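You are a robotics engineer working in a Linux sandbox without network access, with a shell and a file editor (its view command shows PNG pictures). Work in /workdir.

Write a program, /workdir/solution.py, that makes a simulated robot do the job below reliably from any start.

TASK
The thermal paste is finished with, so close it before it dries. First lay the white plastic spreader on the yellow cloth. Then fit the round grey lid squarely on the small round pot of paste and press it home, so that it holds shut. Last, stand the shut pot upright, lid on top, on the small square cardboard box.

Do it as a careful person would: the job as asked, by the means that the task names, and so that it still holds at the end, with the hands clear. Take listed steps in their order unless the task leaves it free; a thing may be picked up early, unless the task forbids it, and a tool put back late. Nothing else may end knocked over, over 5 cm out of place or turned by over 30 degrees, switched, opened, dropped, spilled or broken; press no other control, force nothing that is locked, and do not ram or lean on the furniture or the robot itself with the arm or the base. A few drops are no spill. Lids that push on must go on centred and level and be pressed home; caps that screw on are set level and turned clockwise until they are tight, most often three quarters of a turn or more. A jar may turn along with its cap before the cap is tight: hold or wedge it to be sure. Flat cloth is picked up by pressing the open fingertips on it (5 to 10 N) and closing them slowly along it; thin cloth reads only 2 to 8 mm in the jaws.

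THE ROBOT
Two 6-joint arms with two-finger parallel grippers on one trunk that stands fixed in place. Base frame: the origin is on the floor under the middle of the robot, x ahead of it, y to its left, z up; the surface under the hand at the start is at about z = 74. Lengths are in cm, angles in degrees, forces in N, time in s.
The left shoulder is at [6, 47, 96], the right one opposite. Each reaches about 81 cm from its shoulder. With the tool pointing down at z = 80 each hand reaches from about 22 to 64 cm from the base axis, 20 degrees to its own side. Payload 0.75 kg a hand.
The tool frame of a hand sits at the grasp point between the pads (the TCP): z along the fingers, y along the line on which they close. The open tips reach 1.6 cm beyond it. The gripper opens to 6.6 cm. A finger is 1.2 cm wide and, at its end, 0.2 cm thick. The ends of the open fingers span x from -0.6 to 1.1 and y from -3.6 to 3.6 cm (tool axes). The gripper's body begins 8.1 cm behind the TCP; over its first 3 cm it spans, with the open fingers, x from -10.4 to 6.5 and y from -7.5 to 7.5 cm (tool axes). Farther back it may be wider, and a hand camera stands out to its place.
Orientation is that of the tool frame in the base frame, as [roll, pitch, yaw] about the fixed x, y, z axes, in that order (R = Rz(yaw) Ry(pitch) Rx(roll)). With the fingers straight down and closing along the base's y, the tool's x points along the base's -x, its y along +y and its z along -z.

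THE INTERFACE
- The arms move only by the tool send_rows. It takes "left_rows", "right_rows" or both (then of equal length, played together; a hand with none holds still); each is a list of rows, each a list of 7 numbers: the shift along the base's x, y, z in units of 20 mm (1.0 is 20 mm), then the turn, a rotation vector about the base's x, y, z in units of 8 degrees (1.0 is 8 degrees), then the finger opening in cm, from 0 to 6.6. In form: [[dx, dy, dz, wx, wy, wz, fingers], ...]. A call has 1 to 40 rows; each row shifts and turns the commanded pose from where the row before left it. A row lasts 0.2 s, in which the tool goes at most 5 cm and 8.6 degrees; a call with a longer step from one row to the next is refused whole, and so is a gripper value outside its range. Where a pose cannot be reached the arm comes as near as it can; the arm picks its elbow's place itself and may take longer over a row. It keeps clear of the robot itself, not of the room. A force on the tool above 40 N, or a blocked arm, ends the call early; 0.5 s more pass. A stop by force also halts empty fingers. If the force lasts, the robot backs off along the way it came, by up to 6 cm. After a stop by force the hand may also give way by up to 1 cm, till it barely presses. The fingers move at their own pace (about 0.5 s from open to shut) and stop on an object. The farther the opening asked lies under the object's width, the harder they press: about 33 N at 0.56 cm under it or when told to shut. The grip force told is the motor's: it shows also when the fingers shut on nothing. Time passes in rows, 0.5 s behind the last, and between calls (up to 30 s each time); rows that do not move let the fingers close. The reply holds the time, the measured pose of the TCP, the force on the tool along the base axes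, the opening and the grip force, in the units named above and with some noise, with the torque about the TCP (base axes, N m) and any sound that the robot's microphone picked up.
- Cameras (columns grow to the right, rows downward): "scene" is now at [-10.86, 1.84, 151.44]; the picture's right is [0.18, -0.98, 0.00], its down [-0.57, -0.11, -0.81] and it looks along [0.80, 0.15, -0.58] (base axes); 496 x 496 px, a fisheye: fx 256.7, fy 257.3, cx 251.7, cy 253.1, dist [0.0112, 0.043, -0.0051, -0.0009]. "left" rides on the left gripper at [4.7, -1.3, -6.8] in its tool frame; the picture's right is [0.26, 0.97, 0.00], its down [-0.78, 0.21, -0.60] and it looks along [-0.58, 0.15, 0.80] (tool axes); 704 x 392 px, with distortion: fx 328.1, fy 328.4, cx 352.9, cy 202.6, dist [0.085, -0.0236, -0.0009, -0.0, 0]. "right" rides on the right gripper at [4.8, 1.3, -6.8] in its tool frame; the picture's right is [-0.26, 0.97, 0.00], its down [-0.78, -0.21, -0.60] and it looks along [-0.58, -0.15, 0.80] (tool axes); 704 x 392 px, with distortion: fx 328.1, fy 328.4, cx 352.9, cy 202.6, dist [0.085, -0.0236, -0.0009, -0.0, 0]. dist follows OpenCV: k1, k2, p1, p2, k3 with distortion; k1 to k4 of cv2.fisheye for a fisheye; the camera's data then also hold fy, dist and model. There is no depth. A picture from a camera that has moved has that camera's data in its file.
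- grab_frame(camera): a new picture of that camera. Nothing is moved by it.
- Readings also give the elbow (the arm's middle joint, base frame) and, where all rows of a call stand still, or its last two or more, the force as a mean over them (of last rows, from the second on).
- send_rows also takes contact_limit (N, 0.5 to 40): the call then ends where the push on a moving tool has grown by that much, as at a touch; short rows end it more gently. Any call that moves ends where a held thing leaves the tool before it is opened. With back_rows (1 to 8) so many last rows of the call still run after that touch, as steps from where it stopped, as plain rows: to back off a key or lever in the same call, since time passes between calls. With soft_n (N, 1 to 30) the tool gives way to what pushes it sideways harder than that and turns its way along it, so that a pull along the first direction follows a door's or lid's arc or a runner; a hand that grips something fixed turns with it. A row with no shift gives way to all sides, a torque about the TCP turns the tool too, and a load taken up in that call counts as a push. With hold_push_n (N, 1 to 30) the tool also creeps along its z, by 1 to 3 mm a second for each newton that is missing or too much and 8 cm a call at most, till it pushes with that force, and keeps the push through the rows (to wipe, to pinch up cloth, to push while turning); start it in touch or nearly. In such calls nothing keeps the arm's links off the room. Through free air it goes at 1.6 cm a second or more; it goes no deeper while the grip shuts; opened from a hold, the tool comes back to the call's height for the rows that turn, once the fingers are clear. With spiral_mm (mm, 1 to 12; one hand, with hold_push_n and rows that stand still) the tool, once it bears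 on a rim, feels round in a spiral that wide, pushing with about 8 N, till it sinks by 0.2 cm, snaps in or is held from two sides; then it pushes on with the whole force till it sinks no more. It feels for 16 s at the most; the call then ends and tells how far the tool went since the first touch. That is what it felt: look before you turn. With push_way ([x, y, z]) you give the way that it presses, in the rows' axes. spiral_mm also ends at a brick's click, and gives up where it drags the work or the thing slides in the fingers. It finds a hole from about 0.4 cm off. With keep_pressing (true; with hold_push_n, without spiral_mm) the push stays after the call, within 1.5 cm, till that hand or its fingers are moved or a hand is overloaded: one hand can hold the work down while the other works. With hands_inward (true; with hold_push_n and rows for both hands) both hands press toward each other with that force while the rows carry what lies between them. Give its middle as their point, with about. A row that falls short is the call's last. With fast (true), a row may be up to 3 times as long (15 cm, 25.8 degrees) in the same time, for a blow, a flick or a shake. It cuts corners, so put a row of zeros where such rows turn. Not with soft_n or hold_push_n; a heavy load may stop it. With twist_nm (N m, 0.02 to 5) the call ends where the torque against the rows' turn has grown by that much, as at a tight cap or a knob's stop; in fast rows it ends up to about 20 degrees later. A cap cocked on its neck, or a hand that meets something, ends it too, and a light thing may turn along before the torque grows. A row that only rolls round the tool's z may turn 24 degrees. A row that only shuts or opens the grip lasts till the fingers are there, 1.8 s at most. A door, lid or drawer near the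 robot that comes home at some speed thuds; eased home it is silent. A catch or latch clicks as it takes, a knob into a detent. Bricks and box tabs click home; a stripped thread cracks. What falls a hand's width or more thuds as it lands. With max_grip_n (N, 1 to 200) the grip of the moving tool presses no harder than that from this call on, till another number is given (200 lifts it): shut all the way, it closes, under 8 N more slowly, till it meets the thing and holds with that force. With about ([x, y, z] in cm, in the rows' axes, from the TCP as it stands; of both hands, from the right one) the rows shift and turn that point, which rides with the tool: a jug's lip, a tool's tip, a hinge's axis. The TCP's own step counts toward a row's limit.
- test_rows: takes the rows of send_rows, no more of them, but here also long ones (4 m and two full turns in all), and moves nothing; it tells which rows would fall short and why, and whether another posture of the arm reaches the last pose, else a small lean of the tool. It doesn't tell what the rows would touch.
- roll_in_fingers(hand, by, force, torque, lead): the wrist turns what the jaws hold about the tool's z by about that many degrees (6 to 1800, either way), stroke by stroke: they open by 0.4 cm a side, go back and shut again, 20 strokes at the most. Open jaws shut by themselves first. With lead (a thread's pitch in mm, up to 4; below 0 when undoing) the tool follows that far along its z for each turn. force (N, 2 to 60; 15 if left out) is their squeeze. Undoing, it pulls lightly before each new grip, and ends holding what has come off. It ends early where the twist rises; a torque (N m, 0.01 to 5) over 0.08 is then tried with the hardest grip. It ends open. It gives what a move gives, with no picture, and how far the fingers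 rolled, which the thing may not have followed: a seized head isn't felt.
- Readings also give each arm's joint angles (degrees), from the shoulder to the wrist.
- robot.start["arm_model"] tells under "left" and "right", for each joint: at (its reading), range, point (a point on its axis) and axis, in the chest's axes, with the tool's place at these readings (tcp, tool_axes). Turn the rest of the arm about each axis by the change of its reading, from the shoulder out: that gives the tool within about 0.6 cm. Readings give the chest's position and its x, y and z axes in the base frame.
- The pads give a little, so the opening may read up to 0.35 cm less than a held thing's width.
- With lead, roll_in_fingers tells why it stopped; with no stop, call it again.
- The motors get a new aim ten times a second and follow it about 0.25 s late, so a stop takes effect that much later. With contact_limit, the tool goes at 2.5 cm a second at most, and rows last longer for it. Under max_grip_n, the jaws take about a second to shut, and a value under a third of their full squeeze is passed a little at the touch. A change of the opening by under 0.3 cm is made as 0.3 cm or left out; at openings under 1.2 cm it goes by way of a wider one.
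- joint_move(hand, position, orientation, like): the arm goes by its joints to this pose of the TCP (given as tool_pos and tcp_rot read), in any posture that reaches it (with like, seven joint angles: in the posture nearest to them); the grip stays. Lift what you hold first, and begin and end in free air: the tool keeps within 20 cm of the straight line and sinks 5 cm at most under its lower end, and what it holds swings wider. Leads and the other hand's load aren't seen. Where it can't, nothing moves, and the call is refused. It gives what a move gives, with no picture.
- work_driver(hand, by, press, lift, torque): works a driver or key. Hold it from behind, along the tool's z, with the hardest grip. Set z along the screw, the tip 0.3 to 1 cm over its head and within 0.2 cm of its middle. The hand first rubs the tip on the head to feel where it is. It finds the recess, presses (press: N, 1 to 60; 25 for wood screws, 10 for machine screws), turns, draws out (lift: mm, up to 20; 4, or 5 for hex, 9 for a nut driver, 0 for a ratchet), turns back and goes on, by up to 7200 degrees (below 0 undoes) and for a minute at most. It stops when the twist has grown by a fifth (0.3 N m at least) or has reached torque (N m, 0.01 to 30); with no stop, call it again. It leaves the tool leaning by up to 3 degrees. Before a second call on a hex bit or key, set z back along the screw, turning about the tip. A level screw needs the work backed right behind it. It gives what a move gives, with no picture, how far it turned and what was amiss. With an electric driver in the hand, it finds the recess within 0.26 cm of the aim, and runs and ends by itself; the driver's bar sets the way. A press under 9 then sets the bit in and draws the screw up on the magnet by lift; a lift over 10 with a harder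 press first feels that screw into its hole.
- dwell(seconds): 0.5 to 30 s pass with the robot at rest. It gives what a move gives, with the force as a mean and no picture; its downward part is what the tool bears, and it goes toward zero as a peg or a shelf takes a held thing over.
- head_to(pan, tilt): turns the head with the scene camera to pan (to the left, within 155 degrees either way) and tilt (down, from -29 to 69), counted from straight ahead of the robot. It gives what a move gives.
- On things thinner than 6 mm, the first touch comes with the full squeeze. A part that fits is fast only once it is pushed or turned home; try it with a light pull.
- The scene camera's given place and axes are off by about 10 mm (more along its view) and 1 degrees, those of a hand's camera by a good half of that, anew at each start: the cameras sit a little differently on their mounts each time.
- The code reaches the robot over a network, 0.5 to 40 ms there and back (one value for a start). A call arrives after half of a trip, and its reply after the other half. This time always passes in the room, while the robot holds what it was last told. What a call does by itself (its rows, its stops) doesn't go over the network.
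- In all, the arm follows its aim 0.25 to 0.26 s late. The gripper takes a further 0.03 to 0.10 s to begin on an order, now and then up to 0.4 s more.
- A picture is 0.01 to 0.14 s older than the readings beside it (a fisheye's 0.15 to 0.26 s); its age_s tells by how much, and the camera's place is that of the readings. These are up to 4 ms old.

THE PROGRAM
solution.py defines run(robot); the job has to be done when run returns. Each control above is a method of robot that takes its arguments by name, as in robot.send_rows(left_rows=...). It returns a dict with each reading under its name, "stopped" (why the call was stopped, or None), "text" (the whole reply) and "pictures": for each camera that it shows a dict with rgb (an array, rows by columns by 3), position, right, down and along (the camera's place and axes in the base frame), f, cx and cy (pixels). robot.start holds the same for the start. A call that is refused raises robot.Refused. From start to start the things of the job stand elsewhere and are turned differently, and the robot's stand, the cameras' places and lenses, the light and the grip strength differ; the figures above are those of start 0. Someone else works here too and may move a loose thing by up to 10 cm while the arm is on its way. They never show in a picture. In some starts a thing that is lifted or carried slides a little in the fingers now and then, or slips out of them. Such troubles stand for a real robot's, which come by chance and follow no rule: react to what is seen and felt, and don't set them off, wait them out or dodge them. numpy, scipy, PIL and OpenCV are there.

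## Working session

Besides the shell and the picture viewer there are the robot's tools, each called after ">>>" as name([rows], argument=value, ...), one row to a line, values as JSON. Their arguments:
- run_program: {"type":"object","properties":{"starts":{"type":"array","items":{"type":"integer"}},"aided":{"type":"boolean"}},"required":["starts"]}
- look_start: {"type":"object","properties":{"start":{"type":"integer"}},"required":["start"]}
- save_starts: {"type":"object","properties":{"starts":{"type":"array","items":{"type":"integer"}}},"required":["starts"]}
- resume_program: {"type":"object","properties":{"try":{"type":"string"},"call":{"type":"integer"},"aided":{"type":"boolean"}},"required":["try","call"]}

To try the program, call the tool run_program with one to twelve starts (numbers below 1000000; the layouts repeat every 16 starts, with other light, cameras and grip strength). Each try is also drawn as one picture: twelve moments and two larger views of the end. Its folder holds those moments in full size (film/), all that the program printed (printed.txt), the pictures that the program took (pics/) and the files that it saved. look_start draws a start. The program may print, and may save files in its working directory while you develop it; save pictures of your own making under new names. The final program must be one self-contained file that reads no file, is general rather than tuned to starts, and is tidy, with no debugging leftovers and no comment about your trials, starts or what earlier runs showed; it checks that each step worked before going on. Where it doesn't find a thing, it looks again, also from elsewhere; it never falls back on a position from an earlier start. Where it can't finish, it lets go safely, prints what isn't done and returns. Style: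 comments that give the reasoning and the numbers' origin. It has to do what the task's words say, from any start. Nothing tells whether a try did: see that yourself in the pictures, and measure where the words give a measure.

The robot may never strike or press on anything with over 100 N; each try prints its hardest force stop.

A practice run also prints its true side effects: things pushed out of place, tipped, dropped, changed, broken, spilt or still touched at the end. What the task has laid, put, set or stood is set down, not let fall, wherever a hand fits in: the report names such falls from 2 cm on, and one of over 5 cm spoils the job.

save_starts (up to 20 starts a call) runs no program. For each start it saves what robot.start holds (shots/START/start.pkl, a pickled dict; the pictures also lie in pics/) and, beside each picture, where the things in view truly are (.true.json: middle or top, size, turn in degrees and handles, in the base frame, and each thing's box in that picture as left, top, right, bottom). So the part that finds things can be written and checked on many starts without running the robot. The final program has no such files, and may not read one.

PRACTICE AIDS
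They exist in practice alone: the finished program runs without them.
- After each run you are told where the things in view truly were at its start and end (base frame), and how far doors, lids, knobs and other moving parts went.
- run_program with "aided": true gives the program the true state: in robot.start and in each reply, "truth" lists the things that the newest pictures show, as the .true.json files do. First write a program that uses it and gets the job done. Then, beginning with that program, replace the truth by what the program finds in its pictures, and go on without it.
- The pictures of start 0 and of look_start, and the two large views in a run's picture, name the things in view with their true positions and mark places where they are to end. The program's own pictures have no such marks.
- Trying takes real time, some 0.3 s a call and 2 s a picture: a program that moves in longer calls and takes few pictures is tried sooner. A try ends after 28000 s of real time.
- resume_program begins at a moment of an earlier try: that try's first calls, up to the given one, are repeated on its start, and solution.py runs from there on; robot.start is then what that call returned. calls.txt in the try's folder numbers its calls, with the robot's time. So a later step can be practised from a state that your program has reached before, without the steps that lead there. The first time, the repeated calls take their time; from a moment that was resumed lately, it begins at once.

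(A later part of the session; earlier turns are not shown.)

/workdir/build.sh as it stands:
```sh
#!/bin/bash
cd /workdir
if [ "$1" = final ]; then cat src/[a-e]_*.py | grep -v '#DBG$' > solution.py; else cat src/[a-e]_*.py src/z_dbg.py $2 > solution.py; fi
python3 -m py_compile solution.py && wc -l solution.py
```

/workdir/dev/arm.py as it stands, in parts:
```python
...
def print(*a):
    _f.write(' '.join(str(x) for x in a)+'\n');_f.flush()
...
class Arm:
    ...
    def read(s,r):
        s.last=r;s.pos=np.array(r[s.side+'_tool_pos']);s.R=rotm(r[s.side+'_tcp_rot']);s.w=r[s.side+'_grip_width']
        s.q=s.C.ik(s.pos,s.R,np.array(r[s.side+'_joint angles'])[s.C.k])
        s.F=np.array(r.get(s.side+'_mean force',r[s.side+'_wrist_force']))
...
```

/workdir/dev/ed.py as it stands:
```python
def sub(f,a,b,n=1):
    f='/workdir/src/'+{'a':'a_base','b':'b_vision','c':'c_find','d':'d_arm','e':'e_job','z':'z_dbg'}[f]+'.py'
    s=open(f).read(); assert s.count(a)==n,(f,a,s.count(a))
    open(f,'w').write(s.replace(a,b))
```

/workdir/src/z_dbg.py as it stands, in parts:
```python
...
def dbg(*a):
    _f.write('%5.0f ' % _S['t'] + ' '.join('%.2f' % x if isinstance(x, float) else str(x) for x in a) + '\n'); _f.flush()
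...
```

```bash
cd /workdir && for d in runs/01[1-9]* runs/02*; do grep -h "MOVED" $d/dbg.txt 2>/dev/null | awk -v d=$(basename $d) '{print d, $0}' | cut -c1-125; done | grep -v "021_" | awk '{k=$1; if(!(k in f)){f[k]=$0} l[k]=$0} END{for(k in f){print f[k]; if(l[k]!=f[k]) print "      ..." l[k]}}'; ls -d runs/01[1-9]* runs/020* | wc -l
```

```text
014_start9   140 MOVED pot of thermal paste [69.1, -30.6, 85.0] [69.1, -30.6, 83.9] 0 tcp [ 69.56 -30.59  86.38]
      ...014_start9   140 MOVED lid of the paste pot [69.1, -30.6, 85.9] [69.1, -30.6, 84.8] 0 tcp [ 69.56 -30.59  86.38]
020_start41   168 MOVED pot of thermal paste [69.7, -31.0, 84.9] [69.7, -31.1, 83.9] 0 tcp [ 69.94 -31.07  85.97]
      ...020_start41   168 MOVED lid of the paste pot [69.5, -31.1, 85.8] [69.7, -31.1, 84.8] 0 tcp [ 69.94 -31.07  85.97]
019_start33    72 MOVED pot of thermal paste [38.5, -13.6, 74.9] [36.2, -23.2, 74.9] 0 tcp [ 37.62 -13.84  81.04]
020_start36    72 MOVED pot of thermal paste [35.9, -20.5, 74.9] [41.5, -16.3, 74.9] 0 tcp [ 34.65 -20.83  81.04]
      ...020_start36    74 MOVED pot of thermal paste [41.5, -16.3, 74.9] [42.5, -15.6, 74.9] 0 tcp [ 34.62 -20.86  80.99]
017_start24    67 MOVED pot of thermal paste [38.3, -17.5, 74.9] [34.5, -11.7, 74.9] 0 tcp [ 36.98 -17.88  81.07]
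      ...017_start24    68 MOVED pot of thermal paste [34.5, -11.7, 74.9] [33.8, -10.6, 74.9] 0 tcp [ 36.96 -17.91  81.03]
014_start3    35 MOVED paste spreader [34.7, -21.6, 74.2] [30.6, -17.0, 74.3] 0 tcp [ 35.32 -21.06  80.73]
      ...014_start3    37 MOVED paste spreader [30.6, -17.0, 74.3] [29.1, -15.3, 74.2] 0 tcp [ 35.37 -21.05  80.74]
019_start27    36 MOVED paste spreader [33.6, -6.6, 74.2] [38.6, -8.3, 74.2] 0 tcp [33.29 -5.7  80.41]
017_start25    72 MOVED pot of thermal paste [37.6, -26.3, 74.9] [41.6, -19.3, 74.9] 0 tcp [ 36.82 -26.83  80.98]
015_start4    34 MOVED paste spreader [28.0, -18.4, 74.2] [28.7, -12.5, 74.2] 0 tcp [ 28.08 -17.24  80.26]
012_start0     4 MOVED case screw [44.0, 46.9, 74.8] [44.0, 49.2, 74.8] 0 tcp [ 27.8   38.12 105.77]
      ...012_start0   110 MOVED case screw [48.0, 46.9, 74.8] [48.0, 49.2, 74.8] 0 tcp [ 32.04 -23.05  79.1 ]
018_start18    36 MOVED paste spreader [31.2, -16.4, 74.2] [28.1, -21.1, 74.2] 0 tcp [ 31.2  -15.    78.36]
016_start12   147 MOVED boxed cooler [60.1, -29.3, 78.5] [61.2, -28.5, 78.5] 0 tcp [ 55.7  -30.83  86.93]
015_start11   136 MOVED yellow lint-free cloth [35.4, 10.3, 75.0] [33.2, 8.1, 75.7] None tcp [30.58  6.18 82.21]
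      ...015_start11   146 MOVED yellow lint-free cloth [26.4, 9.0, 85.6] [33.9, -50.7, 75.1] None tcp [ 30.47 -50.13 105.12]
018_start19    67 MOVED pot of thermal paste [44.9, -25.5, 74.9] [48.8, -20.7, 74.9] 0 tcp [ 44.18 -25.37  80.77]
      ...018_start19    68 MOVED pot of thermal paste [48.8, -20.7, 74.9] [49.7, -19.7, 74.9] 0 tcp [ 44.16 -25.39  80.73]
017_start18    34 MOVED paste spreader [31.2, -16.4, 74.2] [29.5, -22.2, 74.3] 0 tcp [ 31.2  -14.76  80.96]
      ...017_start18    37 MOVED paste spreader [29.5, -22.2, 74.3] [29.1, -23.4, 74.2] 0 tcp [ 31.18 -14.83  80.88]
016_start13    71 MOVED pot of thermal paste [47.9, -16.5, 74.9] [42.2, -17.8, 74.9] 0 tcp [ 46.67 -16.83  80.82]
017_start19    66 MOVED paste spreader [34.4, -21.5, 77.6] [38.9, -6.8, 74.4] 179 tcp [37.   -5.6  81.81]
015_start7    34 MOVED paste spreader [31.7, -11.0, 74.2] [36.6, -15.6, 74.2] 0 tcp [ 30.58 -10.69  80.25]
012_start3    14 MOVED case screw [56.0, 47.1, 74.8] [54.0, 49.2, 74.8] 0 tcp [38.14 -3.53 87.99]
      ...012_start3    72 MOVED case screw [56.0, 49.0, 74.8] [56.0, 47.1, 74.8] 0 tcp [ 44.71 -25.35  81.77]
52
```

```bash
cd /workdir && sed -n '/== stand_pot/,$p' runs/020_start41/dbg.txt | cut -c1-170; grep -h "on box" runs/019*/dbg.txt runs/02*/dbg.txt | cut -c1-100 | awk '{print $6}' | tr '\n' ' '
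```

```text
  144 == stand_pot
  144 choose [ 68.95 -30.7   84.62] [  2.51 -19.32  14.36] () room 1.50
  152   pic 25
  152   held shut [ 0.09 -0.01 -0.25] [-10.64  -0.02] s 1.00 68 w 3.95 Tlid[64.6, -31.9, 87.0]8
  152   check failed box Tbox[70.9, -30.5, 78.5]0
  157   pic 26
  157   held shut [ 0.1  -0.01 -0.28] [-10.66   0.25] s 0.90 68 w 3.95 Tlid[60.0, -16.7, 98.4]9
  157   saw box [ 71.61 -30.4   82.92] yaw 5 slant 0.0 s 0.97 tilt [ 0.4  -1.19  0.  ] Tbox[70.9, -30.5, 78.5]0
  157 choose [ 69.86 -30.83  85.18] [  2.82 -20.58  14.02] () room 1.50
  163    feel [-0.02 -0.23  0.47] z 85.95 3.40
  164    feel [ 0.02 -0.29  0.43] z 85.91 3.50
  165    feel [ 0.11 -0.3   0.43] z 85.91 4.30
  166 on box Tpot[69.7, -31.0, 84.9]10 Tlid[69.5, -31.1, 85.8]10
  168 MOVED pot of thermal paste [69.7, -31.0, 84.9] [69.7, -31.1, 83.9] 0 tcp [ 69.94 -31.07  85.97]
  168 MOVED lid of the paste pot [69.5, -31.1, 85.8] [69.7, -31.1, 84.8] 0 tcp [ 69.94 -31.07  85.97]
  171   pic 27
  171   saw stood [ 70.02 -30.91  85.16] yaw 0 slant 0.1 s 0.96 tilt [ 0.4  -1.19  0.  ] Tstood[69.7, -31.1, 84.8]0
  171 final [-1.63 -0.38  2.24] 0.14 0.96 Tpot[69.7, -31.1, 83.9]0 Tlid[69.7, -31.1, 84.8]0 Tbox[70.9, -30.5, 78.5]0
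83.8]0 83.9]0 83.9]0 84.1]0 83.9]0 84.0]1 83.9]0 84.0]1 83.9]0 84.0]0 83.9]1 83.8]1 83.9]0 83.9]0 83.9]0 83.9]1 84.9]10 84.5]6 83.9]0 83.9]0 84.0]1 83.9]0 84.0]0 84.0]1 84.5]0 84.1]0 84.1]4 83.9]0 
```

```bash
cd /workdir && python3 - <<'E'
import glob,re
for f in sorted(glob.glob('runs/019*/dbg.txt')+glob.glob('runs/02*/dbg.txt')):
    L=open(f).read().splitlines()
    for i,l in enumerate(L):
        if 'on box' in l:
            j=i-1; rows=[]
            while ' feel ' in L[j]:
                m=re.search(r'z (\S+) (\S+)$',L[j]); rows.insert(0,'%s/%d'%(m.group(1)[1:],round(float(m.group(2))))); j-=1
            print(f[5:16],re.search(r'Tpot(\[.*?\]\d+)',l).group(1),' '.join(rows))
E
```

```text
019_start20 [51.0, -27.5, 83.8]0 4.66/12 4.65/14 4.61/17
019_start27 [60.8, -20.6, 83.9]0 5.42/4 5.08/6 5.06/10 5.03/12
019_start28 [60.7, -29.3, 83.9]0 5.49/0 5.52/2 5.32/2 5.32/3 5.11/3 4.98/4 4.87/6 4.81/8 4.75/8 4.72/10
019_start29 [65.7, -28.9, 84.1]0 5.36/2 5.27/11 5.27/12
019_start30 [56.3, -28.3, 83.9]0 5.89/5 5.73/6 5.60/5 5.40/5 5.19/4 5.16/7 5.15/8
019_start31 [60.7, -28.8, 84.0]1 5.19/4 5.18/5
019_start33 [63.3, -23.0, 83.9]0 5.00/7 5.00/10
019_start34 [63.2, -28.4, 84.0]1 5.25/4 5.24/6
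019_start35 [57.6, -31.4, 83.9]0 6.02/6 5.80/6 5.57/5 5.48/6 5.29/7 5.28/10 5.26/11
020_start20 [50.0, -28.4, 84.0]0 5.68/4 5.54/5 5.44/4 5.29/5 5.13/7 5.08/9 5.07/10
020_start32 [52.9, -38.8, 83.9]1 6.02/6 5.82/6 5.65/6 5.32/2 5.18/3 5.06/7 5.03/8 5.03/11
020_start36 [50.4, -27.0, 83.8]1 5.07/12 4.93/12 4.90/14 4.90/15
020_start37 [66.9, -29.1, 83.9]0 5.88/4 5.66/5 5.51/4 5.40/5 5.22/8 5.20/11 5.20/9
020_start38 [54.2, -23.8, 83.9]0 6.25/5 6.13/5 5.94/5 5.85/5 5.54/4 5.38/5 5.36/8 5.33/10
020_start39 [53.7, -28.9, 83.9]0 5.15/5 5.09/9 5.06/11
020_start40 [64.5, -26.4, 83.9]1 5.19/8 5.16/9
020_start41 [69.7, -31.0, 84.9]10 5.95/3 5.91/4 5.91/4
020_start42 [70.8, -32.5, 84.5]6 6.30/4 6.26/4
020_start43 [60.9, -20.3, 83.9]0 5.58/4 5.54/4 5.23/7 5.20/9 5.21/11
021_start44 [60.2, -29.5, 83.9]0 5.50/6 5.33/5 5.17/6 4.91/6 4.87/10 4.87/10
021_start45 [64.5, -29.1, 84.0]1 5.15/5 5.01/7 4.99/2 4.96/6
021_start46 [56.5, -28.4, 83.9]0 5.68/5 5.57/5 5.40/5 5.28/6 5.19/9 5.11/10 5.10/11
021_start47 [62.7, -27.7, 84.0]0 5.63/2 5.44/3 5.41/4 5.14/6 5.02/8 5.01/10 5.01/7
021_start48 [52.6, -38.5, 84.0]1 5.86/6 5.73/5 5.51/5 5.35/6 5.16/6 5.00/7 4.99/9 4.98/11
021_start49 [62.9, -23.1, 84.5]0 5.36/3 5.19/5 5.12/7 5.04/9 5.04/11
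021_start50 [63.6, -28.5, 84.1]0 5.63/4 5.29/5 5.25/4 5.20/1
021_start52 [50.1, -28.2, 84.1]4 4.87/6 4.84/10 4.82/17
021_start53 [66.2, -29.3, 83.9]0 6.34/5 6.24/5 6.04/4 5.83/5 5.72/5 5.61/5 5.39/6 5.32/11 5.32/10
```

```bash
cd /workdir/dev && cat > /tmp/e4.py <<'E'
import sys; sys.path.insert(0,'/workdir/dev')
from ed import sub
sub('d','''        The arm gives with 7 to 30 N for each cm, so two steps without progress press with up to 12 N.
''','''        The arm gives with 7 to 30 N for each cm. Where it is soft, friction alone may hold it for a few steps, but
        the force then reads under 7 N; so the lower the reading, the more steps have to pass without progress.
''')
sub('d','''        heights = [np.inf, self.place[2]]
''','''        heights = [np.inf] * 3 + [self.place[2]]
''')
sub('d','''            if heights[-3] - heights[-1] < 0.1 or heights[-2] - heights[-1] < 0.05 and self.force[2] > 17:
''','''            if any(heights[-1 - steps] - heights[-1] < 0.05 * min(steps, 3) and self.force[2] > force
                   for steps, force in ((1, 17), (2, 7), (4, -np.inf))):
''')
E
python3 /tmp/e4.py; cd ..; python3 - <<'E'
import glob,re
# the last feel steps of every other touch, to see the force reading at contact
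import collections
c=collections.defaultdict(list)
for f in sorted(glob.glob('runs/020*/dbg.txt')+glob.glob('runs/019*/dbg.txt')):
    L=open(f).read().splitlines(); step=''
    for i,l in enumerate(L[:-1]):
        if '==' in l: step=l.split()[-1]
        if ' feel ' in l and ' feel ' not in L[i+1]: c[step+('/press' if 'press' in L[i+1] else '')].append(round(float(l.split()[-1])))
for k,v in c.items(): print(k,v)
E
```

```text
take_spreader [21, 14, 12, 19, 20, 20, 13, 16, 15, 18, 17, 22, 10, 13, 12, 14, 12, 11, 14]
lay_spreader [7, 9, 10, 8, 8, 8, 9, 10, 8, 8, 8, 7, 8, 9, 7, 7, 10, 9, 8]
tend_pot [26, 18, 22, 14, 18, 21, 12, 20, 9, 18, 22, 18, 19, 18, 19, 19, 14, 14, 15]
tend_pot/press [14, 15, 14, 8, 15, 13, 13, 10, 11, 10, 15, 10, 10, 10, 15, 13, 15, 13, 13]
stand_pot [17, 12, 10, 12, 8, 5, 10, 6, 11, 10, 11, 15, 9, 10, 11, 9, 4, 4, 11]
```

```bash
cd /workdir && ./build.sh
```

```text
1412 solution.py
```

>>> run_program(starts=[62,63,64,78,79,80,94,95,96,57], aided=true)

```text
start 62: the program ran to its end; ended at 159 s after 173 calls; force stops 0; side effects: none; picture: runs/022_start62/film.png
truly, at the start (base frame, cm): paste spreader middle [26.8, -11.5, 74.2], turned -75.0 degrees; yellow lint-free cloth middle [30.5, 3.7, 74.1], its own corners [[22.3, -4.6, 74.1], [37.7, -4.5, 74.1], [38.2, 11.0, 74.1], [22.8, 10.9, 74.1]], 100% lying open; pot of thermal paste middle [25.9, -20.6, 74.9], turned 122.0 degrees; boxed cooler middle [56.4, -28.3, 78.5], turned 148.0 degrees; lid of the paste pot middle [36.0, -29.0, 74.3], turned 0.0 degrees; network card middle [47.2, -49.9, 75.1], turned 0.0 degrees; yellow-tagged hard disk middle [48.8, 7.5, 75.3], turned 90.0 degrees; dusting brush middle [61.0, -51.7, 74.6], turned 90.0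 degrees; usb stick middle [56.0, -13.0, 74.4], turned 0.0 degrees; white-tagged hard disk middle [48.8, 19.5, 75.3], turned 90.0 degrees; eight gigabyte memory module middle [45.0, -65.0, 74.4], turned 0.0 degrees; monitor power button middle [82.2, -38.0, 85.4], slid to -0.0 (shut 0.0, open 0.2); green antistatic mat top [56.0, -53.0, 74.2], turned 0.0 degrees; test monitor middle [83.8, -19.5, 93.2], turned 0.0 degrees
truly, at the end (base frame, cm): paste spreader middle [29.6, 4.9, 74.4], turned -112.0 degrees; yellow lint-free cloth middle [30.5, 3.8, 74.1], its own corners [[22.3, -4.5, 74.1], [37.7, -4.3, 74.1], [38.2, 11.1, 74.1], [22.8, 11.0, 74.1]], 100% lying open; pot of thermal paste middle [56.5, -28.6, 83.9], turned 115.0 degrees; boxed cooler middle [56.4, -28.3, 78.5], turned 148.0 degrees; lid of the paste pot middle [56.5, -28.6, 84.8], turned 19.0 degrees; usb stick middle [56.0, -13.0, 74.4], turned 0.0 degrees; dusting brush middle [61.0, -51.7, 74.6], turned 90.0 degrees; monitor power button middle [82.2, -38.0, 85.4], slid to -0.0 (shut 0.0, open 0.2); test monitor middle [83.8, -19.5, 93.2], turned 0.0 degrees; network card middle [47.2, -49.9, 75.1], turned 0.0 degrees; green antistatic mat top [56.0, -53.0, 74.2], turned 0.0 degrees; video lead middle [79.8, -46.9, 75.2]; bottle of cleaning alcohol trigger middle [60.9, 28.0, 92.0], turned to -0.0 degrees (shut 0.0, open 20.0); blue video plug middle [78.5, -49.0, 74.9], turned 95.0 degrees; case screw middle [44.0, 51.9, 74.8], turned 0.0 degrees; case screw middle [44.0, 54.2, 74.8], turned 51.0 degrees
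truly, parts that move: monitor power button slides from 0 (shut) to 2 (open) mm: -0 at the start, -0 to -0 on the way, -0 at the end; bottle of cleaning alcohol trigger turns from 0 (shut) to 20 (open) degrees: -0 at the start, -0 to -0 on the way, -0 at the end
Done.

start 63: the program ran to its end; ended at 163 s after 143 calls; force stops 0; side effects: none; picture: runs/022_start63/film.png
truly, at the start (base frame, cm): paste spreader middle [29.7, -20.0, 74.2], turned -179.0 degrees; yellow lint-free cloth middle [30.5, 3.7, 74.1], its own corners [[22.3, -4.6, 74.1], [37.7, -4.5, 74.1], [38.2, 11.0, 74.1], [22.8, 10.9, 74.1]], 100% lying open; pot of thermal paste middle [27.2, -12.6, 74.9], turned -148.0 degrees; boxed cooler middle [62.9, -27.7, 78.5], turned 90.0 degrees; lid of the paste pot middle [36.0, -29.0, 74.3], turned 0.0 degrees; network card middle [47.2, -49.9, 75.1], turned 0.0 degrees; usb stick middle [56.0, -13.0, 74.4], turned 0.0 degrees; dusting brush middle [61.0, -51.7, 74.6], turned 90.0 degrees; yellow-tagged hard disk middle [48.8, 7.5, 75.3], turned 90.0 degrees; white-tagged hard disk middle [48.8, 19.5, 75.3], turned 90.0 degrees; monitor power button middle [82.2, -38.0, 85.4], slid to -0.0 (shut 0.0, open 0.2); test monitor middle [83.8, -19.5, 93.2], turned 0.0 degrees; green antistatic mat top [56.0, -53.0, 74.2], turned 0.0 degrees; eight gigabyte memory module middle [45.0, -65.0, 74.4], turned 0.0 degrees; blue video plug middle [78.5, -49.0, 74.9], turned 95.0 degrees; video lead middle [79.8, -46.9, 75.2]
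truly, at the end (base frame, cm): paste spreader middle [28.7, 3.9, 74.4], turned -113.0 degrees; yellow lint-free cloth middle [30.0, 3.9, 74.1], its own corners [[21.8, -4.3, 74.1], [37.2, -4.2, 74.1], [37.7, 11.2, 74.1], [22.4, 11.1, 74.1]], 100% lying open; pot of thermal paste middle [62.5, -28.0, 83.9], turned 176.0 degrees; boxed cooler middle [62.9, -27.7, 78.5], turned 90.0 degrees; lid of the paste pot middle [62.5, -28.0, 84.8], turned -15.0 degrees; test monitor middle [83.8, -19.5, 93.2], turned 0.0 degrees; usb stick middle [56.0, -13.0, 74.4], turned 0.0 degrees; monitor power button middle [82.2, -38.0, 85.4], slid to -0.0 (shut 0.0, open 0.2); dusting brush middle [61.0, -51.7, 74.6], turned 90.0 degrees; network card middle [47.2, -49.9, 75.1], turned 0.0 degrees; video lead middle [79.8, -46.9, 75.2]; blue video plug middle [78.5, -49.0, 74.9], turned 95.0 degrees; green antistatic mat top [56.0, -53.0, 74.2], turned 0.0 degrees; bottle of cleaning alcohol trigger middle [60.9, 28.0, 92.0], turned to -0.0 degrees (shut 0.0, open 20.0); case screw middle [44.0, 51.9, 74.8], turned 0.0 degrees; case screw middle [44.0, 54.2, 74.8], turned 51.0 degrees
truly, parts that move: monitor power button slides from 0 (shut) to 2 (open) mm: -0 at the start, -0 to -0 on the way, -0 at the end; bottle of cleaning alcohol trigger turns from 0 (shut) to 20 (open) degrees: -0 at the start, -0 to -0 on the way, -0 at the end; dock erase button slides from 0 (shut) to 2 (open) mm: -0 at the start, -0 to -0 on the way, -0 at the end
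Done.

start 64: the program ran to its end; ended at 162 s after 153 calls; force stops 0; side effects: none; picture: runs/022_start64/film.png
truly, at the start (base frame, cm): paste spreader middle [24.3, -14.5, 74.2], turned 116.0 degrees; yellow lint-free cloth middle [30.5, -1.3, 74.1], its own corners [[22.3, -9.6, 74.1], [37.7, -9.5, 74.1], [38.2, 6.0, 74.1], [22.8, 5.9, 74.1]], 100% lying open; pot of thermal paste middle [33.4, -22.6, 74.9], turned 155.0 degrees; boxed cooler middle [52.4, -38.4, 78.5], turned 178.0 degrees; yellow-tagged hard disk middle [48.8, 2.5, 75.3], turned 90.0 degrees; lid of the paste pot middle [36.0, -34.0, 74.3], turned 0.0 degrees; white-tagged hard disk middle [48.8, 14.5, 75.3], turned 90.0 degrees; usb stick middle [56.0, -18.0, 74.4], turned 0.0 degrees; bottle of cleaning alcohol trigger middle [60.9, 23.0, 92.0], turned to -0.0 degrees (shut 0.0, open 20.0); network card middle [47.2, -54.9, 75.1], turned 0.0 degrees; bottle of cleaning alcohol middle [64.0, 23.0, 85.2], turned 0.0 degrees; dock erase button middle [73.8, 7.0, 80.1], slid to -0.0 (shut 0.0, open 0.2); dusting brush middle [61.0, -56.7, 74.6], turned 90.0 degrees; dock test button middle [73.8, 13.0, 80.1], slid to -0.0 (shut 0.0, open 0.2)
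truly, at the end (base frame, cm): paste spreader middle [32.6, 0.0, 74.4], turned 59.0 degrees; yellow lint-free cloth middle [30.6, -1.2, 74.1], its own corners [[22.4, -9.4, 74.1], [37.8, -9.3, 74.1], [38.3, 6.1, 74.1], [22.9, 6.0, 74.1]], 100% lying open; pot of thermal paste middle [52.6, -38.6, 83.9], turned 128.0 degrees; boxed cooler middle [52.4, -38.7, 78.5], turned 179.0 degrees; lid of the paste pot middle [52.6, -38.6, 84.8], turned -17.0 degrees; network card middle [47.2, -54.9, 75.1], turned 0.0 degrees; dusting brush middle [61.0, -56.8, 74.6], turned 90.0 degrees; usb stick middle [56.0, -18.0, 74.4], turned 0.0 degrees; monitor power button middle [82.2, -43.0, 85.4], slid to -0.0 (shut 0.0, open 0.2); green antistatic mat top [56.0, -58.0, 74.2], turned 0.0 degrees; test monitor middle [83.8, -24.5, 93.2], turned 0.0 degrees; case screw middle [46.0, 47.1, 74.8], turned 17.0 degrees; screw dish middle [46.0, 48.0, 74.9], turned 0.0 degrees; eight gigabyte memory module middle [45.0, -70.0, 74.4], turned 0.0 degrees; blue video plug middle [78.5, -54.0, 74.9], turned 157.0 degrees; video lead middle [79.8, -51.9, 75.2]
truly, parts that move: bottle of cleaning alcohol trigger turns from 0 (shut) to 20 (open) degrees: -0 at the start, -0 to -0 on the way, -0 at the end; dock erase button slides from 0 (shut) to 2 (open) mm: -0 at the start, -0 to -0 on the way, -0 at the end; dock test button slides from 0 (shut) to 2 (open) mm: -0 at the start, -0 to -0 on the way, -0 at the end; monitor power button slides from 0 (shut) to 2 (open) mm: -0 at the start, -0 to -0 on the way, -0 at the end
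Done.

start 78: the program ran to its end; ended at 111 s after 74 calls; force stops 0; side effects: none; picture: runs/022_start78/film.png
truly, at the start (base frame, cm): paste spreader middle [26.8, -11.5, 74.2], turned -75.0 degrees; yellow lint-free cloth middle [30.5, 3.7, 74.1], its own corners [[22.3, -4.6, 74.1], [37.7, -4.5, 74.1], [38.2, 11.0, 74.1], [22.8, 10.9, 74.1]], 100% lying open; pot of thermal paste middle [25.9, -20.6, 74.9], turned 122.0 degrees; boxed cooler middle [56.4, -28.3, 78.5], turned 148.0 degrees; lid of the paste pot middle [36.0, -29.0, 74.3], turned 0.0 degrees; yellow-tagged hard disk middle [48.8, 7.5, 75.3], turned 90.0 degrees; network card middle [47.2, -49.9, 75.1], turned 0.0 degrees; white-tagged hard disk middle [48.8, 19.5, 75.3], turned 90.0 degrees; usb stick middle [56.0, -13.0, 74.4], turned 0.0 degrees; dusting brush middle [61.0, -51.7, 74.6], turned 90.0 degrees; eight gigabyte memory module middle [45.0, -65.0, 74.4], turned 0.0 degrees; green antistatic mat top [56.0, -53.0, 74.2], turned 0.0 degrees; monitor power button middle [82.2, -38.0, 85.4], slid to -0.0 (shut 0.0, open 0.2); test monitor middle [83.8, -19.5, 93.2], turned 0.0 degrees; bottle of cleaning alcohol middle [64.0, 28.0, 85.2], turned 0.0 degrees
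truly, at the end (base frame, cm): yellow lint-free cloth middle [30.5, 3.7, 74.1], its own corners [[22.3, -4.6, 74.1], [37.7, -4.5, 74.1], [38.2, 11.0, 74.1], [22.8, 10.9, 74.1]], 100% lying open; pot of thermal paste middle [25.9, -20.6, 74.9], turned 122.0 degrees; boxed cooler middle [56.4, -28.3, 78.5], turned 148.0 degrees; usb stick middle [56.0, -13.0, 74.4], turned 0.0 degrees; test monitor middle [83.8, -19.5, 93.2], turned 0.0 degrees; test monitor cord middle [88.7, -0.2, 77.7]; dock erase button middle [73.8, 12.0, 80.1], slid to -0.0 (shut 0.0, open 0.2); yellow-tagged hard disk middle [48.8, 7.5, 75.3], turned 90.0 degrees; lid of the paste pot middle [36.0, -29.0, 74.3], turned 0.0 degrees; video lead middle [79.8, -46.9, 75.2]; dusting brush middle [61.0, -51.7, 74.6], turned 90.0 degrees; blue video plug middle [78.5, -49.0, 74.9], turned 95.0 degrees; disk dock middle [76.0, 15.0, 77.1], turned 0.0 degrees; test monitor plug middle [94.3, 7.0, 87.0], turned -90.0 degrees; bottle of cleaning alcohol trigger middle [60.9, 28.0, 92.0], turned to -0.0 degrees (shut 0.0, open 20.0); case screw middle [44.0, 51.9, 74.8], turned 0.0 degrees
truly, parts that move: monitor power button slides from 0 (shut) to 2 (open) mm: -0 at the start, -0 to -0 on the way, -0 at the end; bottle of cleaning alcohol trigger turns from 0 (shut) to 20 (open) degrees: -0 at the start, -0 to -0 on the way, -0 at the end; dock erase button slides from 0 (shut) to 2 (open) mm: -0 at the start, -0 to -0 on the way, -0 at the end; dock test button slides from 0 (shut) to 2 (open) mm: -0 at the start, -0 to -0 on the way, -0 at the end
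Trying again, since the spreader is not where it was.
Trying again, since there is no way for the hand to get there.
Trying again, since there is no way for the hand to get there.
Trying again, since there is no way for the hand to get there.
Trying again, since there is no way for the hand to get there.
Trying again, since there is no way for the hand to get there.
Not done: the spreader is not on the cloth; the pot is not shut; the pot is not on the box.

start 79: the program ran to its end; ended at 156 s after 143 calls; force stops 0; side effects: none; picture: runs/022_start79/film.png
truly, at the start (base frame, cm): paste spreader middle [29.7, -20.0, 74.2], turned -179.0 degrees; yellow lint-free cloth middle [30.5, 3.7, 74.1], its own corners [[22.3, -4.6, 74.1], [37.7, -4.5, 74.1], [38.2, 11.0, 74.1], [22.8, 10.9, 74.1]], 100% lying open; pot of thermal paste middle [27.2, -12.6, 74.9], turned -148.0 degrees; boxed cooler middle [62.9, -27.7, 78.5], turned 90.0 degrees; yellow-tagged hard disk middle [48.8, 7.5, 75.3], turned 90.0 degrees; lid of the paste pot middle [36.0, -29.0, 74.3], turned 0.0 degrees; white-tagged hard disk middle [48.8, 19.5, 75.3], turned 90.0 degrees; usb stick middle [56.0, -13.0, 74.4], turned 0.0 degrees; network card middle [47.2, -49.9, 75.1], turned 0.0 degrees; bottle of cleaning alcohol middle [64.0, 28.0, 85.2], turned 0.0 degrees; dusting brush middle [61.0, -51.7, 74.6], turned 90.0 degrees
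truly, at the end (base frame, cm): paste spreader middle [28.5, 2.4, 74.4], turned -113.0 degrees; yellow lint-free cloth middle [29.9, 3.8, 74.1], its own corners [[21.6, -4.3, 74.1], [37.0, -4.4, 74.1], [37.7, 11.0, 74.1], [22.3, 11.1, 74.1]], 100% lying open; pot of thermal paste middle [62.4, -27.7, 83.9], turned 174.0 degrees; boxed cooler middle [62.9, -27.7, 78.5], turned 90.0 degrees; lid of the paste pot middle [62.4, -27.7, 84.8], turned -13.0 degrees; test monitor middle [83.8, -19.5, 93.2], turned 0.0 degrees; usb stick middle [56.0, -13.0, 74.4], turned 0.0 degrees; monitor power button middle [82.2, -38.0, 85.4], slid to -0.0 (shut 0.0, open 0.2); dusting brush middle [61.0, -51.7, 74.6], turned 90.0 degrees; network card middle [47.2, -49.9, 75.1], turned 0.0 degrees; video lead middle [79.8, -46.9, 75.2]; blue video plug middle [78.5, -49.0, 74.9], turned 95.0 degrees; green antistatic mat top [56.0, -53.0, 74.2], turned 0.0 degrees; bottle of cleaning alcohol trigger middle [60.9, 28.0, 92.0], turned to -0.0 degrees (shut 0.0, open 20.0); case screw middle [44.0, 51.9, 74.8], turned 0.0 degrees; case screw middle [46.0, 52.1, 74.8], turned 17.0 degrees
truly, parts that move: bottle of cleaning alcohol trigger turns from 0 (shut) to 20 (open) degrees: -0 at the start, -0 to -0 on the way, -0 at the end; monitor power button slides from 0 (shut) to 2 (open) mm: -0 at the start, -0 to -0 on the way, -0 at the end
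Done.

start 80: the program ran to its end; ended at 170 s after 152 calls; force stops 0; side effects: none; picture: runs/022_start80/film.png
truly, at the start (base frame, cm): paste spreader middle [24.3, -14.5, 74.2], turned 116.0 degrees; yellow lint-free cloth middle [30.5, -1.3, 74.1], its own corners [[22.3, -9.6, 74.1], [37.7, -9.5, 74.1], [38.2, 6.0, 74.1], [22.8, 5.9, 74.1]], 100% lying open; pot of thermal paste middle [33.4, -22.6, 74.9], turned 155.0 degrees; boxed cooler middle [52.4, -38.4, 78.5], turned 178.0 degrees; lid of the paste pot middle [36.0, -34.0, 74.3], turned 0.0 degrees; network card middle [47.2, -54.9, 75.1], turned 0.0 degrees; yellow-tagged hard disk middle [48.8, 2.5, 75.3], turned 90.0 degrees; white-tagged hard disk middle [48.8, 14.5, 75.3], turned 90.0 degrees; dusting brush middle [61.0, -56.7, 74.6], turned 90.0 degrees; usb stick middle [56.0, -18.0, 74.4], turned 0.0 degrees; eight gigabyte memory module middle [45.0, -70.0, 74.4], turned 0.0 degrees; bottle of cleaning alcohol trigger middle [60.9, 23.0, 92.0], turned to -0.0 degrees (shut 0.0, open 20.0); green antistatic mat top [56.0, -58.0, 74.2], turned 0.0 degrees
truly, at the end (base frame, cm): paste spreader middle [34.5, 0.7, 74.4], turned 58.0 degrees; yellow lint-free cloth middle [30.6, -1.2, 74.1], its own corners [[22.5, -9.5, 74.1], [37.9, -9.2, 74.1], [38.2, 6.2, 74.1], [22.8, 5.9, 74.1]], 100% lying open; pot of thermal paste middle [52.9, -38.5, 83.9], turned 130.0 degrees; boxed cooler middle [52.4, -38.4, 78.5], turned 178.0 degrees; lid of the paste pot middle [52.9, -38.5, 84.8], turned -16.0 degrees; network card middle [47.2, -54.9, 75.1], turned 0.0 degrees; dusting brush middle [61.0, -56.7, 74.6], turned 90.0 degrees; usb stick middle [56.0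, -18.0, 74.4], turned 0.0 degrees; monitor power button middle [82.2, -43.0, 85.4], slid to -0.0 (shut 0.0, open 0.2); green antistatic mat top [56.0, -58.0, 74.2], turned 0.0 degrees; test monitor middle [83.8, -24.5, 93.2], turned 0.0 degrees; case screw middle [44.0, 46.9, 74.8], turned 0.0 degrees; case screw middle [44.0, 49.2, 74.8], turned 51.0 degrees; case screw middle [46.0, 47.1, 74.8], turned 17.0 degrees; screw dish middle [46.0, 48.0, 74.9], turned 0.0 degrees; case screw middle [46.0, 49.0, 74.8], turned 68.0 degrees
truly, parts that move: bottle of cleaning alcohol trigger turns from 0 (shut) to 20 (open) degrees: -0 at the start, -0 to -0 on the way, -0 at the end; monitor power button slides from 0 (shut) to 2 (open) mm: -0 at the start, -0 to -0 on the way, -0 at the end
Done.

start 94: the program ran to its end; ended at 166 s after 180 calls; force stops 0; side effects: none; picture: runs/022_start94/film.png
truly, at the start (base frame, cm): paste spreader middle [26.8, -11.5, 74.2], turned -75.0 degrees; yellow lint-free cloth middle [30.5, 3.7, 74.1], its own corners [[22.3, -4.6, 74.1], [37.7, -4.5, 74.1], [38.2, 11.0, 74.1], [22.8, 10.9, 74.1]], 100% lying open; pot of thermal paste middle [25.9, -20.6, 74.9], turned 122.0 degrees; boxed cooler middle [56.4, -28.3, 78.5], turned 148.0 degrees; lid of the paste pot middle [36.0, -29.0, 74.3], turned 0.0 degrees; yellow-tagged hard disk middle [48.8, 7.5, 75.3], turned 90.0 degrees; white-tagged hard disk middle [48.8, 19.5, 75.3], turned 90.0 degrees; bottle of cleaning alcohol trigger middle [60.9, 28.0, 92.0], turned to -0.0 degrees (shut 0.0, open 20.0); usb stick middle [56.0, -13.0, 74.4], turned 0.0 degrees; network card middle [47.2, -49.9, 75.1], turned 0.0 degrees; bottle of cleaning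 alcohol middle [64.0, 28.0, 85.2], turned 0.0 degrees; dusting brush middle [61.0, -51.7, 74.6], turned 90.0 degrees
truly, at the end (base frame, cm): paste spreader middle [30.5, 5.3, 74.4], turned -112.0 degrees; yellow lint-free cloth middle [30.5, 3.8, 74.1], its own corners [[22.4, -4.4, 74.1], [37.7, -4.2, 74.1], [38.1, 11.2, 74.1], [22.8, 11.0, 74.1]], 100% lying open; pot of thermal paste middle [57.0, -28.1, 83.9], turned 120.0 degrees; boxed cooler middle [56.4, -28.3, 78.5], turned 148.0 degrees; lid of the paste pot middle [57.0, -28.1, 84.8], turned 21.0 degrees; usb stick middle [56.0, -13.0, 74.4], turned 0.0 degrees; test monitor middle [83.8, -19.5, 93.2], turned 0.0 degrees; monitor power button middle [82.2, -38.0, 85.4], slid to -0.0 (shut 0.0, open 0.2); dusting brush middle [61.0, -51.7, 74.6], turned 90.0 degrees; network card middle [47.2, -49.9, 75.1], turned 0.0 degrees; bottle of cleaning alcohol trigger middle [60.9, 28.0, 92.0], turned to -0.0 degrees (shut 0.0, open 20.0); video lead middle [79.8, -46.9, 75.2]; green antistatic mat top [56.0, -53.0, 74.2], turned 0.0 degrees; blue video plug middle [78.5, -49.0, 74.9], turned 95.0 degrees; case screw middle [44.0, 51.9, 74.8], turned 0.0 degrees; case screw middle [44.0, 54.2, 74.8], turned 51.0 degrees
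truly, parts that move: bottle of cleaning alcohol trigger turns from 0 (shut) to 20 (open) degrees: -0 at the start, -0 to -0 on the way, -0 at the end; monitor power button slides from 0 (shut) to 2 (open) mm: -0 at the start, -0 to -0 on the way, -0 at the end
Done.

start 95: the program ran to its end; ended at 202 s after 183 calls; force stops 0; side effects: none; picture: runs/022_start95/film.png
truly, at the start (base frame, cm): paste spreader middle [29.7, -20.0, 74.2], turned -179.0 degrees; yellow lint-free cloth middle [30.5, 3.7, 74.1], its own corners [[22.3, -4.6, 74.1], [37.7, -4.5, 74.1], [38.2, 11.0, 74.1], [22.8, 10.9, 74.1]], 100% lying open; pot of thermal paste middle [27.2, -12.6, 74.9], turned -148.0 degrees; boxed cooler middle [62.9, -27.7, 78.5], turned 90.0 degrees; lid of the paste pot middle [36.0, -29.0, 74.3], turned 0.0 degrees; network card middle [47.2, -49.9, 75.1], turned 0.0 degrees; dusting brush middle [61.0, -51.7, 74.6], turned 90.0 degrees; yellow-tagged hard disk middle [48.8, 7.5, 75.3], turned 90.0 degrees; white-tagged hard disk middle [48.8, 19.5, 75.3], turned 90.0 degrees; usb stick middle [56.0, -13.0, 74.4], turned 0.0 degrees; bottle of cleaning alcohol trigger middle [60.9, 28.0, 92.0], turned to -0.0 degrees (shut 0.0, open 20.0); eight gigabyte memory module middle [45.0, -65.0, 74.4], turned 0.0 degrees; green antistatic mat top [56.0, -53.0, 74.2], turned 0.0 degrees; monitor power button middle [82.2, -38.0, 85.4], slid to -0.0 (shut 0.0, open 0.2); new coin cell middle [50.0, -71.5, 74.4], turned 0.0 degrees; blue video plug middle [78.5, -49.0, 74.9], turned 95.0 degrees
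truly, at the end (base frame, cm): paste spreader middle [28.3, 2.8, 74.4], turned -112.0 degrees; yellow lint-free cloth middle [30.5, 3.7, 74.1], its own corners [[22.3, -4.5, 74.1], [37.6, -4.4, 74.1], [38.2, 11.0, 74.1], [22.8, 11.0, 74.1]], 100% lying open; pot of thermal paste middle [62.6, -27.8, 83.9], turned 174.0 degrees; boxed cooler middle [62.9, -27.6, 78.5], turned 89.0 degrees; lid of the paste pot middle [62.6, -27.8, 84.8], turned -11.0 degrees; usb stick middle [56.0, -13.0, 74.4], turned 0.0 degrees; test monitor middle [83.8, -19.5, 93.2], turned 0.0 degrees; dusting brush middle [61.0, -51.7, 74.6], turned 90.0 degrees; network card middle [47.2, -49.9, 75.1], turned 0.0 degrees; video lead middle [79.8, -46.9, 75.2]; blue video plug middle [78.5, -49.0, 74.9], turned 95.0 degrees; green antistatic mat top [56.0, -53.0, 74.2], turned 0.0 degrees; bottle of cleaning alcohol trigger middle [60.9, 28.0, 92.0], turned to -0.0 degrees (shut 0.0, open 20.0); case screw middle [44.0, 51.9, 74.8], turned 0.0 degrees; case screw middle [44.0, 54.2, 74.8], turned 51.0 degrees; case screw middle [46.0, 52.1, 74.8], turned 17.0 degrees
truly, parts that move: bottle of cleaning alcohol trigger turns from 0 (shut) to 20 (open) degrees: -0 at the start, -0 to -0 on the way, -0 at the end; monitor power button slides from 0 (shut) to 2 (open) mm: -0 at the start, -0 to -0 on the way, -0 at the end; dock erase button slides from 0 (shut) to 2 (open) mm: -0 at the start, -0 to -0 on the way, -0 at the end
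Trying again, since the pot does not stand squarely on the box.
Done.

start 96: the program ran to its end; ended at 166 s after 160 calls; force stops 0; side effects: none; picture: runs/022_start96/film.png
truly, at the start (base frame, cm): paste spreader middle [24.3, -14.5, 74.2], turned 116.0 degrees; yellow lint-free cloth middle [30.5, -1.3, 74.1], its own corners [[22.3, -9.6, 74.1], [37.7, -9.5, 74.1], [38.2, 6.0, 74.1], [22.8, 5.9, 74.1]], 100% lying open; pot of thermal paste middle [33.4, -22.6, 74.9], turned 155.0 degrees; boxed cooler middle [52.4, -38.4, 78.5], turned 178.0 degrees; lid of the paste pot middle [36.0, -34.0, 74.3], turned 0.0 degrees; network card middle [47.2, -54.9, 75.1], turned 0.0 degrees; yellow-tagged hard disk middle [48.8, 2.5, 75.3], turned 90.0 degrees; dusting brush middle [61.0, -56.7, 74.6], turned 90.0 degrees; white-tagged hard disk middle [48.8, 14.5, 75.3], turned 90.0 degrees; eight gigabyte memory module middle [45.0, -70.0, 74.4], turned 0.0 degrees; usb stick middle [56.0, -18.0, 74.4], turned 0.0 degrees; green antistatic mat top [56.0, -58.0, 74.2], turned 0.0 degrees; new coin cell middle [50.0, -76.5, 74.4], turned 0.0 degrees
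truly, at the end (base frame, cm): paste spreader middle [32.7, -0.1, 74.4], turned 59.0 degrees; yellow lint-free cloth middle [30.6, -1.2, 74.1], its own corners [[22.4, -9.5, 74.1], [37.9, -9.3, 74.1], [38.3, 6.2, 74.1], [22.9, 6.0, 74.1]], 100% lying open; pot of thermal paste middle [52.5, -38.3, 83.9], turned 127.0 degrees; boxed cooler middle [52.4, -38.4, 78.5], turned 178.0 degrees; lid of the paste pot middle [52.5, -38.3, 84.8], turned -10.0 degrees; network card middle [47.2, -54.9, 75.1], turned 0.0 degrees; dusting brush middle [61.0, -56.7, 74.6], turned 90.0 degrees; usb stick middle [56.0, -18.0, 74.4], turned 0.0 degrees; monitor power button middle [82.2, -43.0, 85.4], slid to -0.0 (shut 0.0, open 0.2); green antistatic mat top [56.0, -58.0, 74.2], turned 0.0 degrees; case screw middle [44.0, 46.9, 74.8], turned 0.0 degrees; test monitor middle [83.8, -24.5, 93.2], turned 0.0 degrees; case screw middle [44.0, 49.2, 74.8], turned 51.0 degrees; case screw middle [46.0, 47.1, 74.8], turned 17.0 degrees; screw dish middle [46.0, 48.0, 74.9], turned 0.0 degrees; case screw middle [46.0, 49.0, 74.8], turned 68.0 degrees
truly, parts that move: bottle of cleaning alcohol trigger turns from 0 (shut) to 20 (open) degrees: -0 at the start, -0 to -0 on the way, -0 at the end; monitor power button slides from 0 (shut) to 2 (open) mm: -0 at the start, -0 to -0 on the way, -0 at the end
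Done.

start 57: the program ran to its end; ended at 117 s after 95 calls; force stops 0; side effects: none; picture: runs/022_start57/film.png
truly, at the start (base frame, cm): paste spreader middle [45.8, -14.2, 74.2], turned 54.0 degrees; yellow lint-free cloth middle [40.5, 3.7, 74.1], its own corners [[32.3, -4.6, 74.1], [47.7, -4.5, 74.1], [48.2, 11.0, 74.1], [32.8, 10.9, 74.1]], 100% lying open; pot of thermal paste middle [37.6, -26.3, 74.9], turned 172.0 degrees; boxed cooler middle [70.9, -30.5, 78.5], turned 93.0 degrees; lid of the paste pot middle [46.0, -29.0, 74.3], turned 0.0 degrees; yellow-tagged hard disk middle [58.8, 7.5, 75.3], turned 90.0 degrees; white-tagged hard disk middle [58.8, 19.5, 75.3], turned 90.0 degrees; usb stick middle [66.0, -13.0, 74.4], turned 0.0 degrees; network card middle [57.2, -49.9, 75.1], turned 0.0 degrees
truly, at the end (base frame, cm): paste spreader middle [45.8, -14.2, 74.2], turned 54.0 degrees; yellow lint-free cloth middle [40.5, 3.7, 74.1], its own corners [[32.3, -4.6, 74.1], [47.7, -4.5, 74.1], [48.2, 11.0, 74.1], [32.8, 10.9, 74.1]], 100% lying open; pot of thermal paste middle [37.6, -26.3, 74.9], turned 172.0 degrees; boxed cooler middle [70.9, -30.5, 78.5], turned 93.0 degrees; yellow-tagged hard disk middle [58.8, 7.5, 75.3], turned 90.0 degrees; lid of the paste pot middle [46.0, -29.0, 74.3], turned 0.0 degrees; white-tagged hard disk middle [58.8, 19.5, 75.3], turned 90.0 degrees; case screw middle [54.0, 51.9, 74.8], turned 0.0 degrees; case screw middle [54.0, 54.2, 74.8], turned 51.0 degrees; screw dish middle [56.0, 53.0, 74.9], turned 0.0 degrees
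truly, parts that move: bottle of cleaning alcohol trigger turns from 0 (shut) to 20 (open) degrees: -0 at the start, -0 to -0 on the way, -0 at the end
Trying again, since the fingertips did not show against the cloth.
Trying again, since the fingertips did not show against the cloth.
Trying again, since the fingertips did not show against the cloth.
Trying again, since the fingertips did not show against the cloth.
Trying again, since the fingertips did not show against the cloth.
Trying again, since the fingertips did not show against the cloth.
Not done: the spreader is not on the cloth; the pot is not shut; the pot is not on the box.
```

```bash
cd /workdir && wc -l src/*.py && cat build.sh && ls runs | tail -12 && cat dev/sum.sh dev/log.sh
```

```text
   83 src/a_base.py
  261 src/b_vision.py
  246 src/c_find.py
  207 src/d_arm.py
  574 src/e_job.py
   41 src/z_dbg.py
 1412 total
#!/bin/bash
cd /workdir
if [ "$1" = final ]; then cat src/[a-e]_*.py | grep -v '#DBG$' > solution.py; else cat src/[a-e]_*.py src/z_dbg.py $2 > solution.py; fi
python3 -m py_compile solution.py && wc -l solution.py
021_start52
021_start53
022_start57
022_start62
022_start63
022_start64
022_start78
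022_start79
022_start80
022_start94
022_start95
022_start96
#!/bin/bash
# usage: sum.sh prefix : one-line digest of each run's log
for d in /workdir/runs/$1_*; do echo "## $(basename $d)"; grep -h "TROUBLE\|SLID\|MOVED\|STOP\|Traceback\|Error\|  no \|final\|HEARD heard: [^s]" $d/dbg.txt | cut -c1-${W:-150} | head -${N:-14}; done
#!/bin/bash
# usage: log.sh run [extra grep -v pattern]
grep -v "  pic\| inch\| feel${2:+\\|$2}" /workdir/runs/$1/dbg.txt | cut -c1-${W:-210}
```

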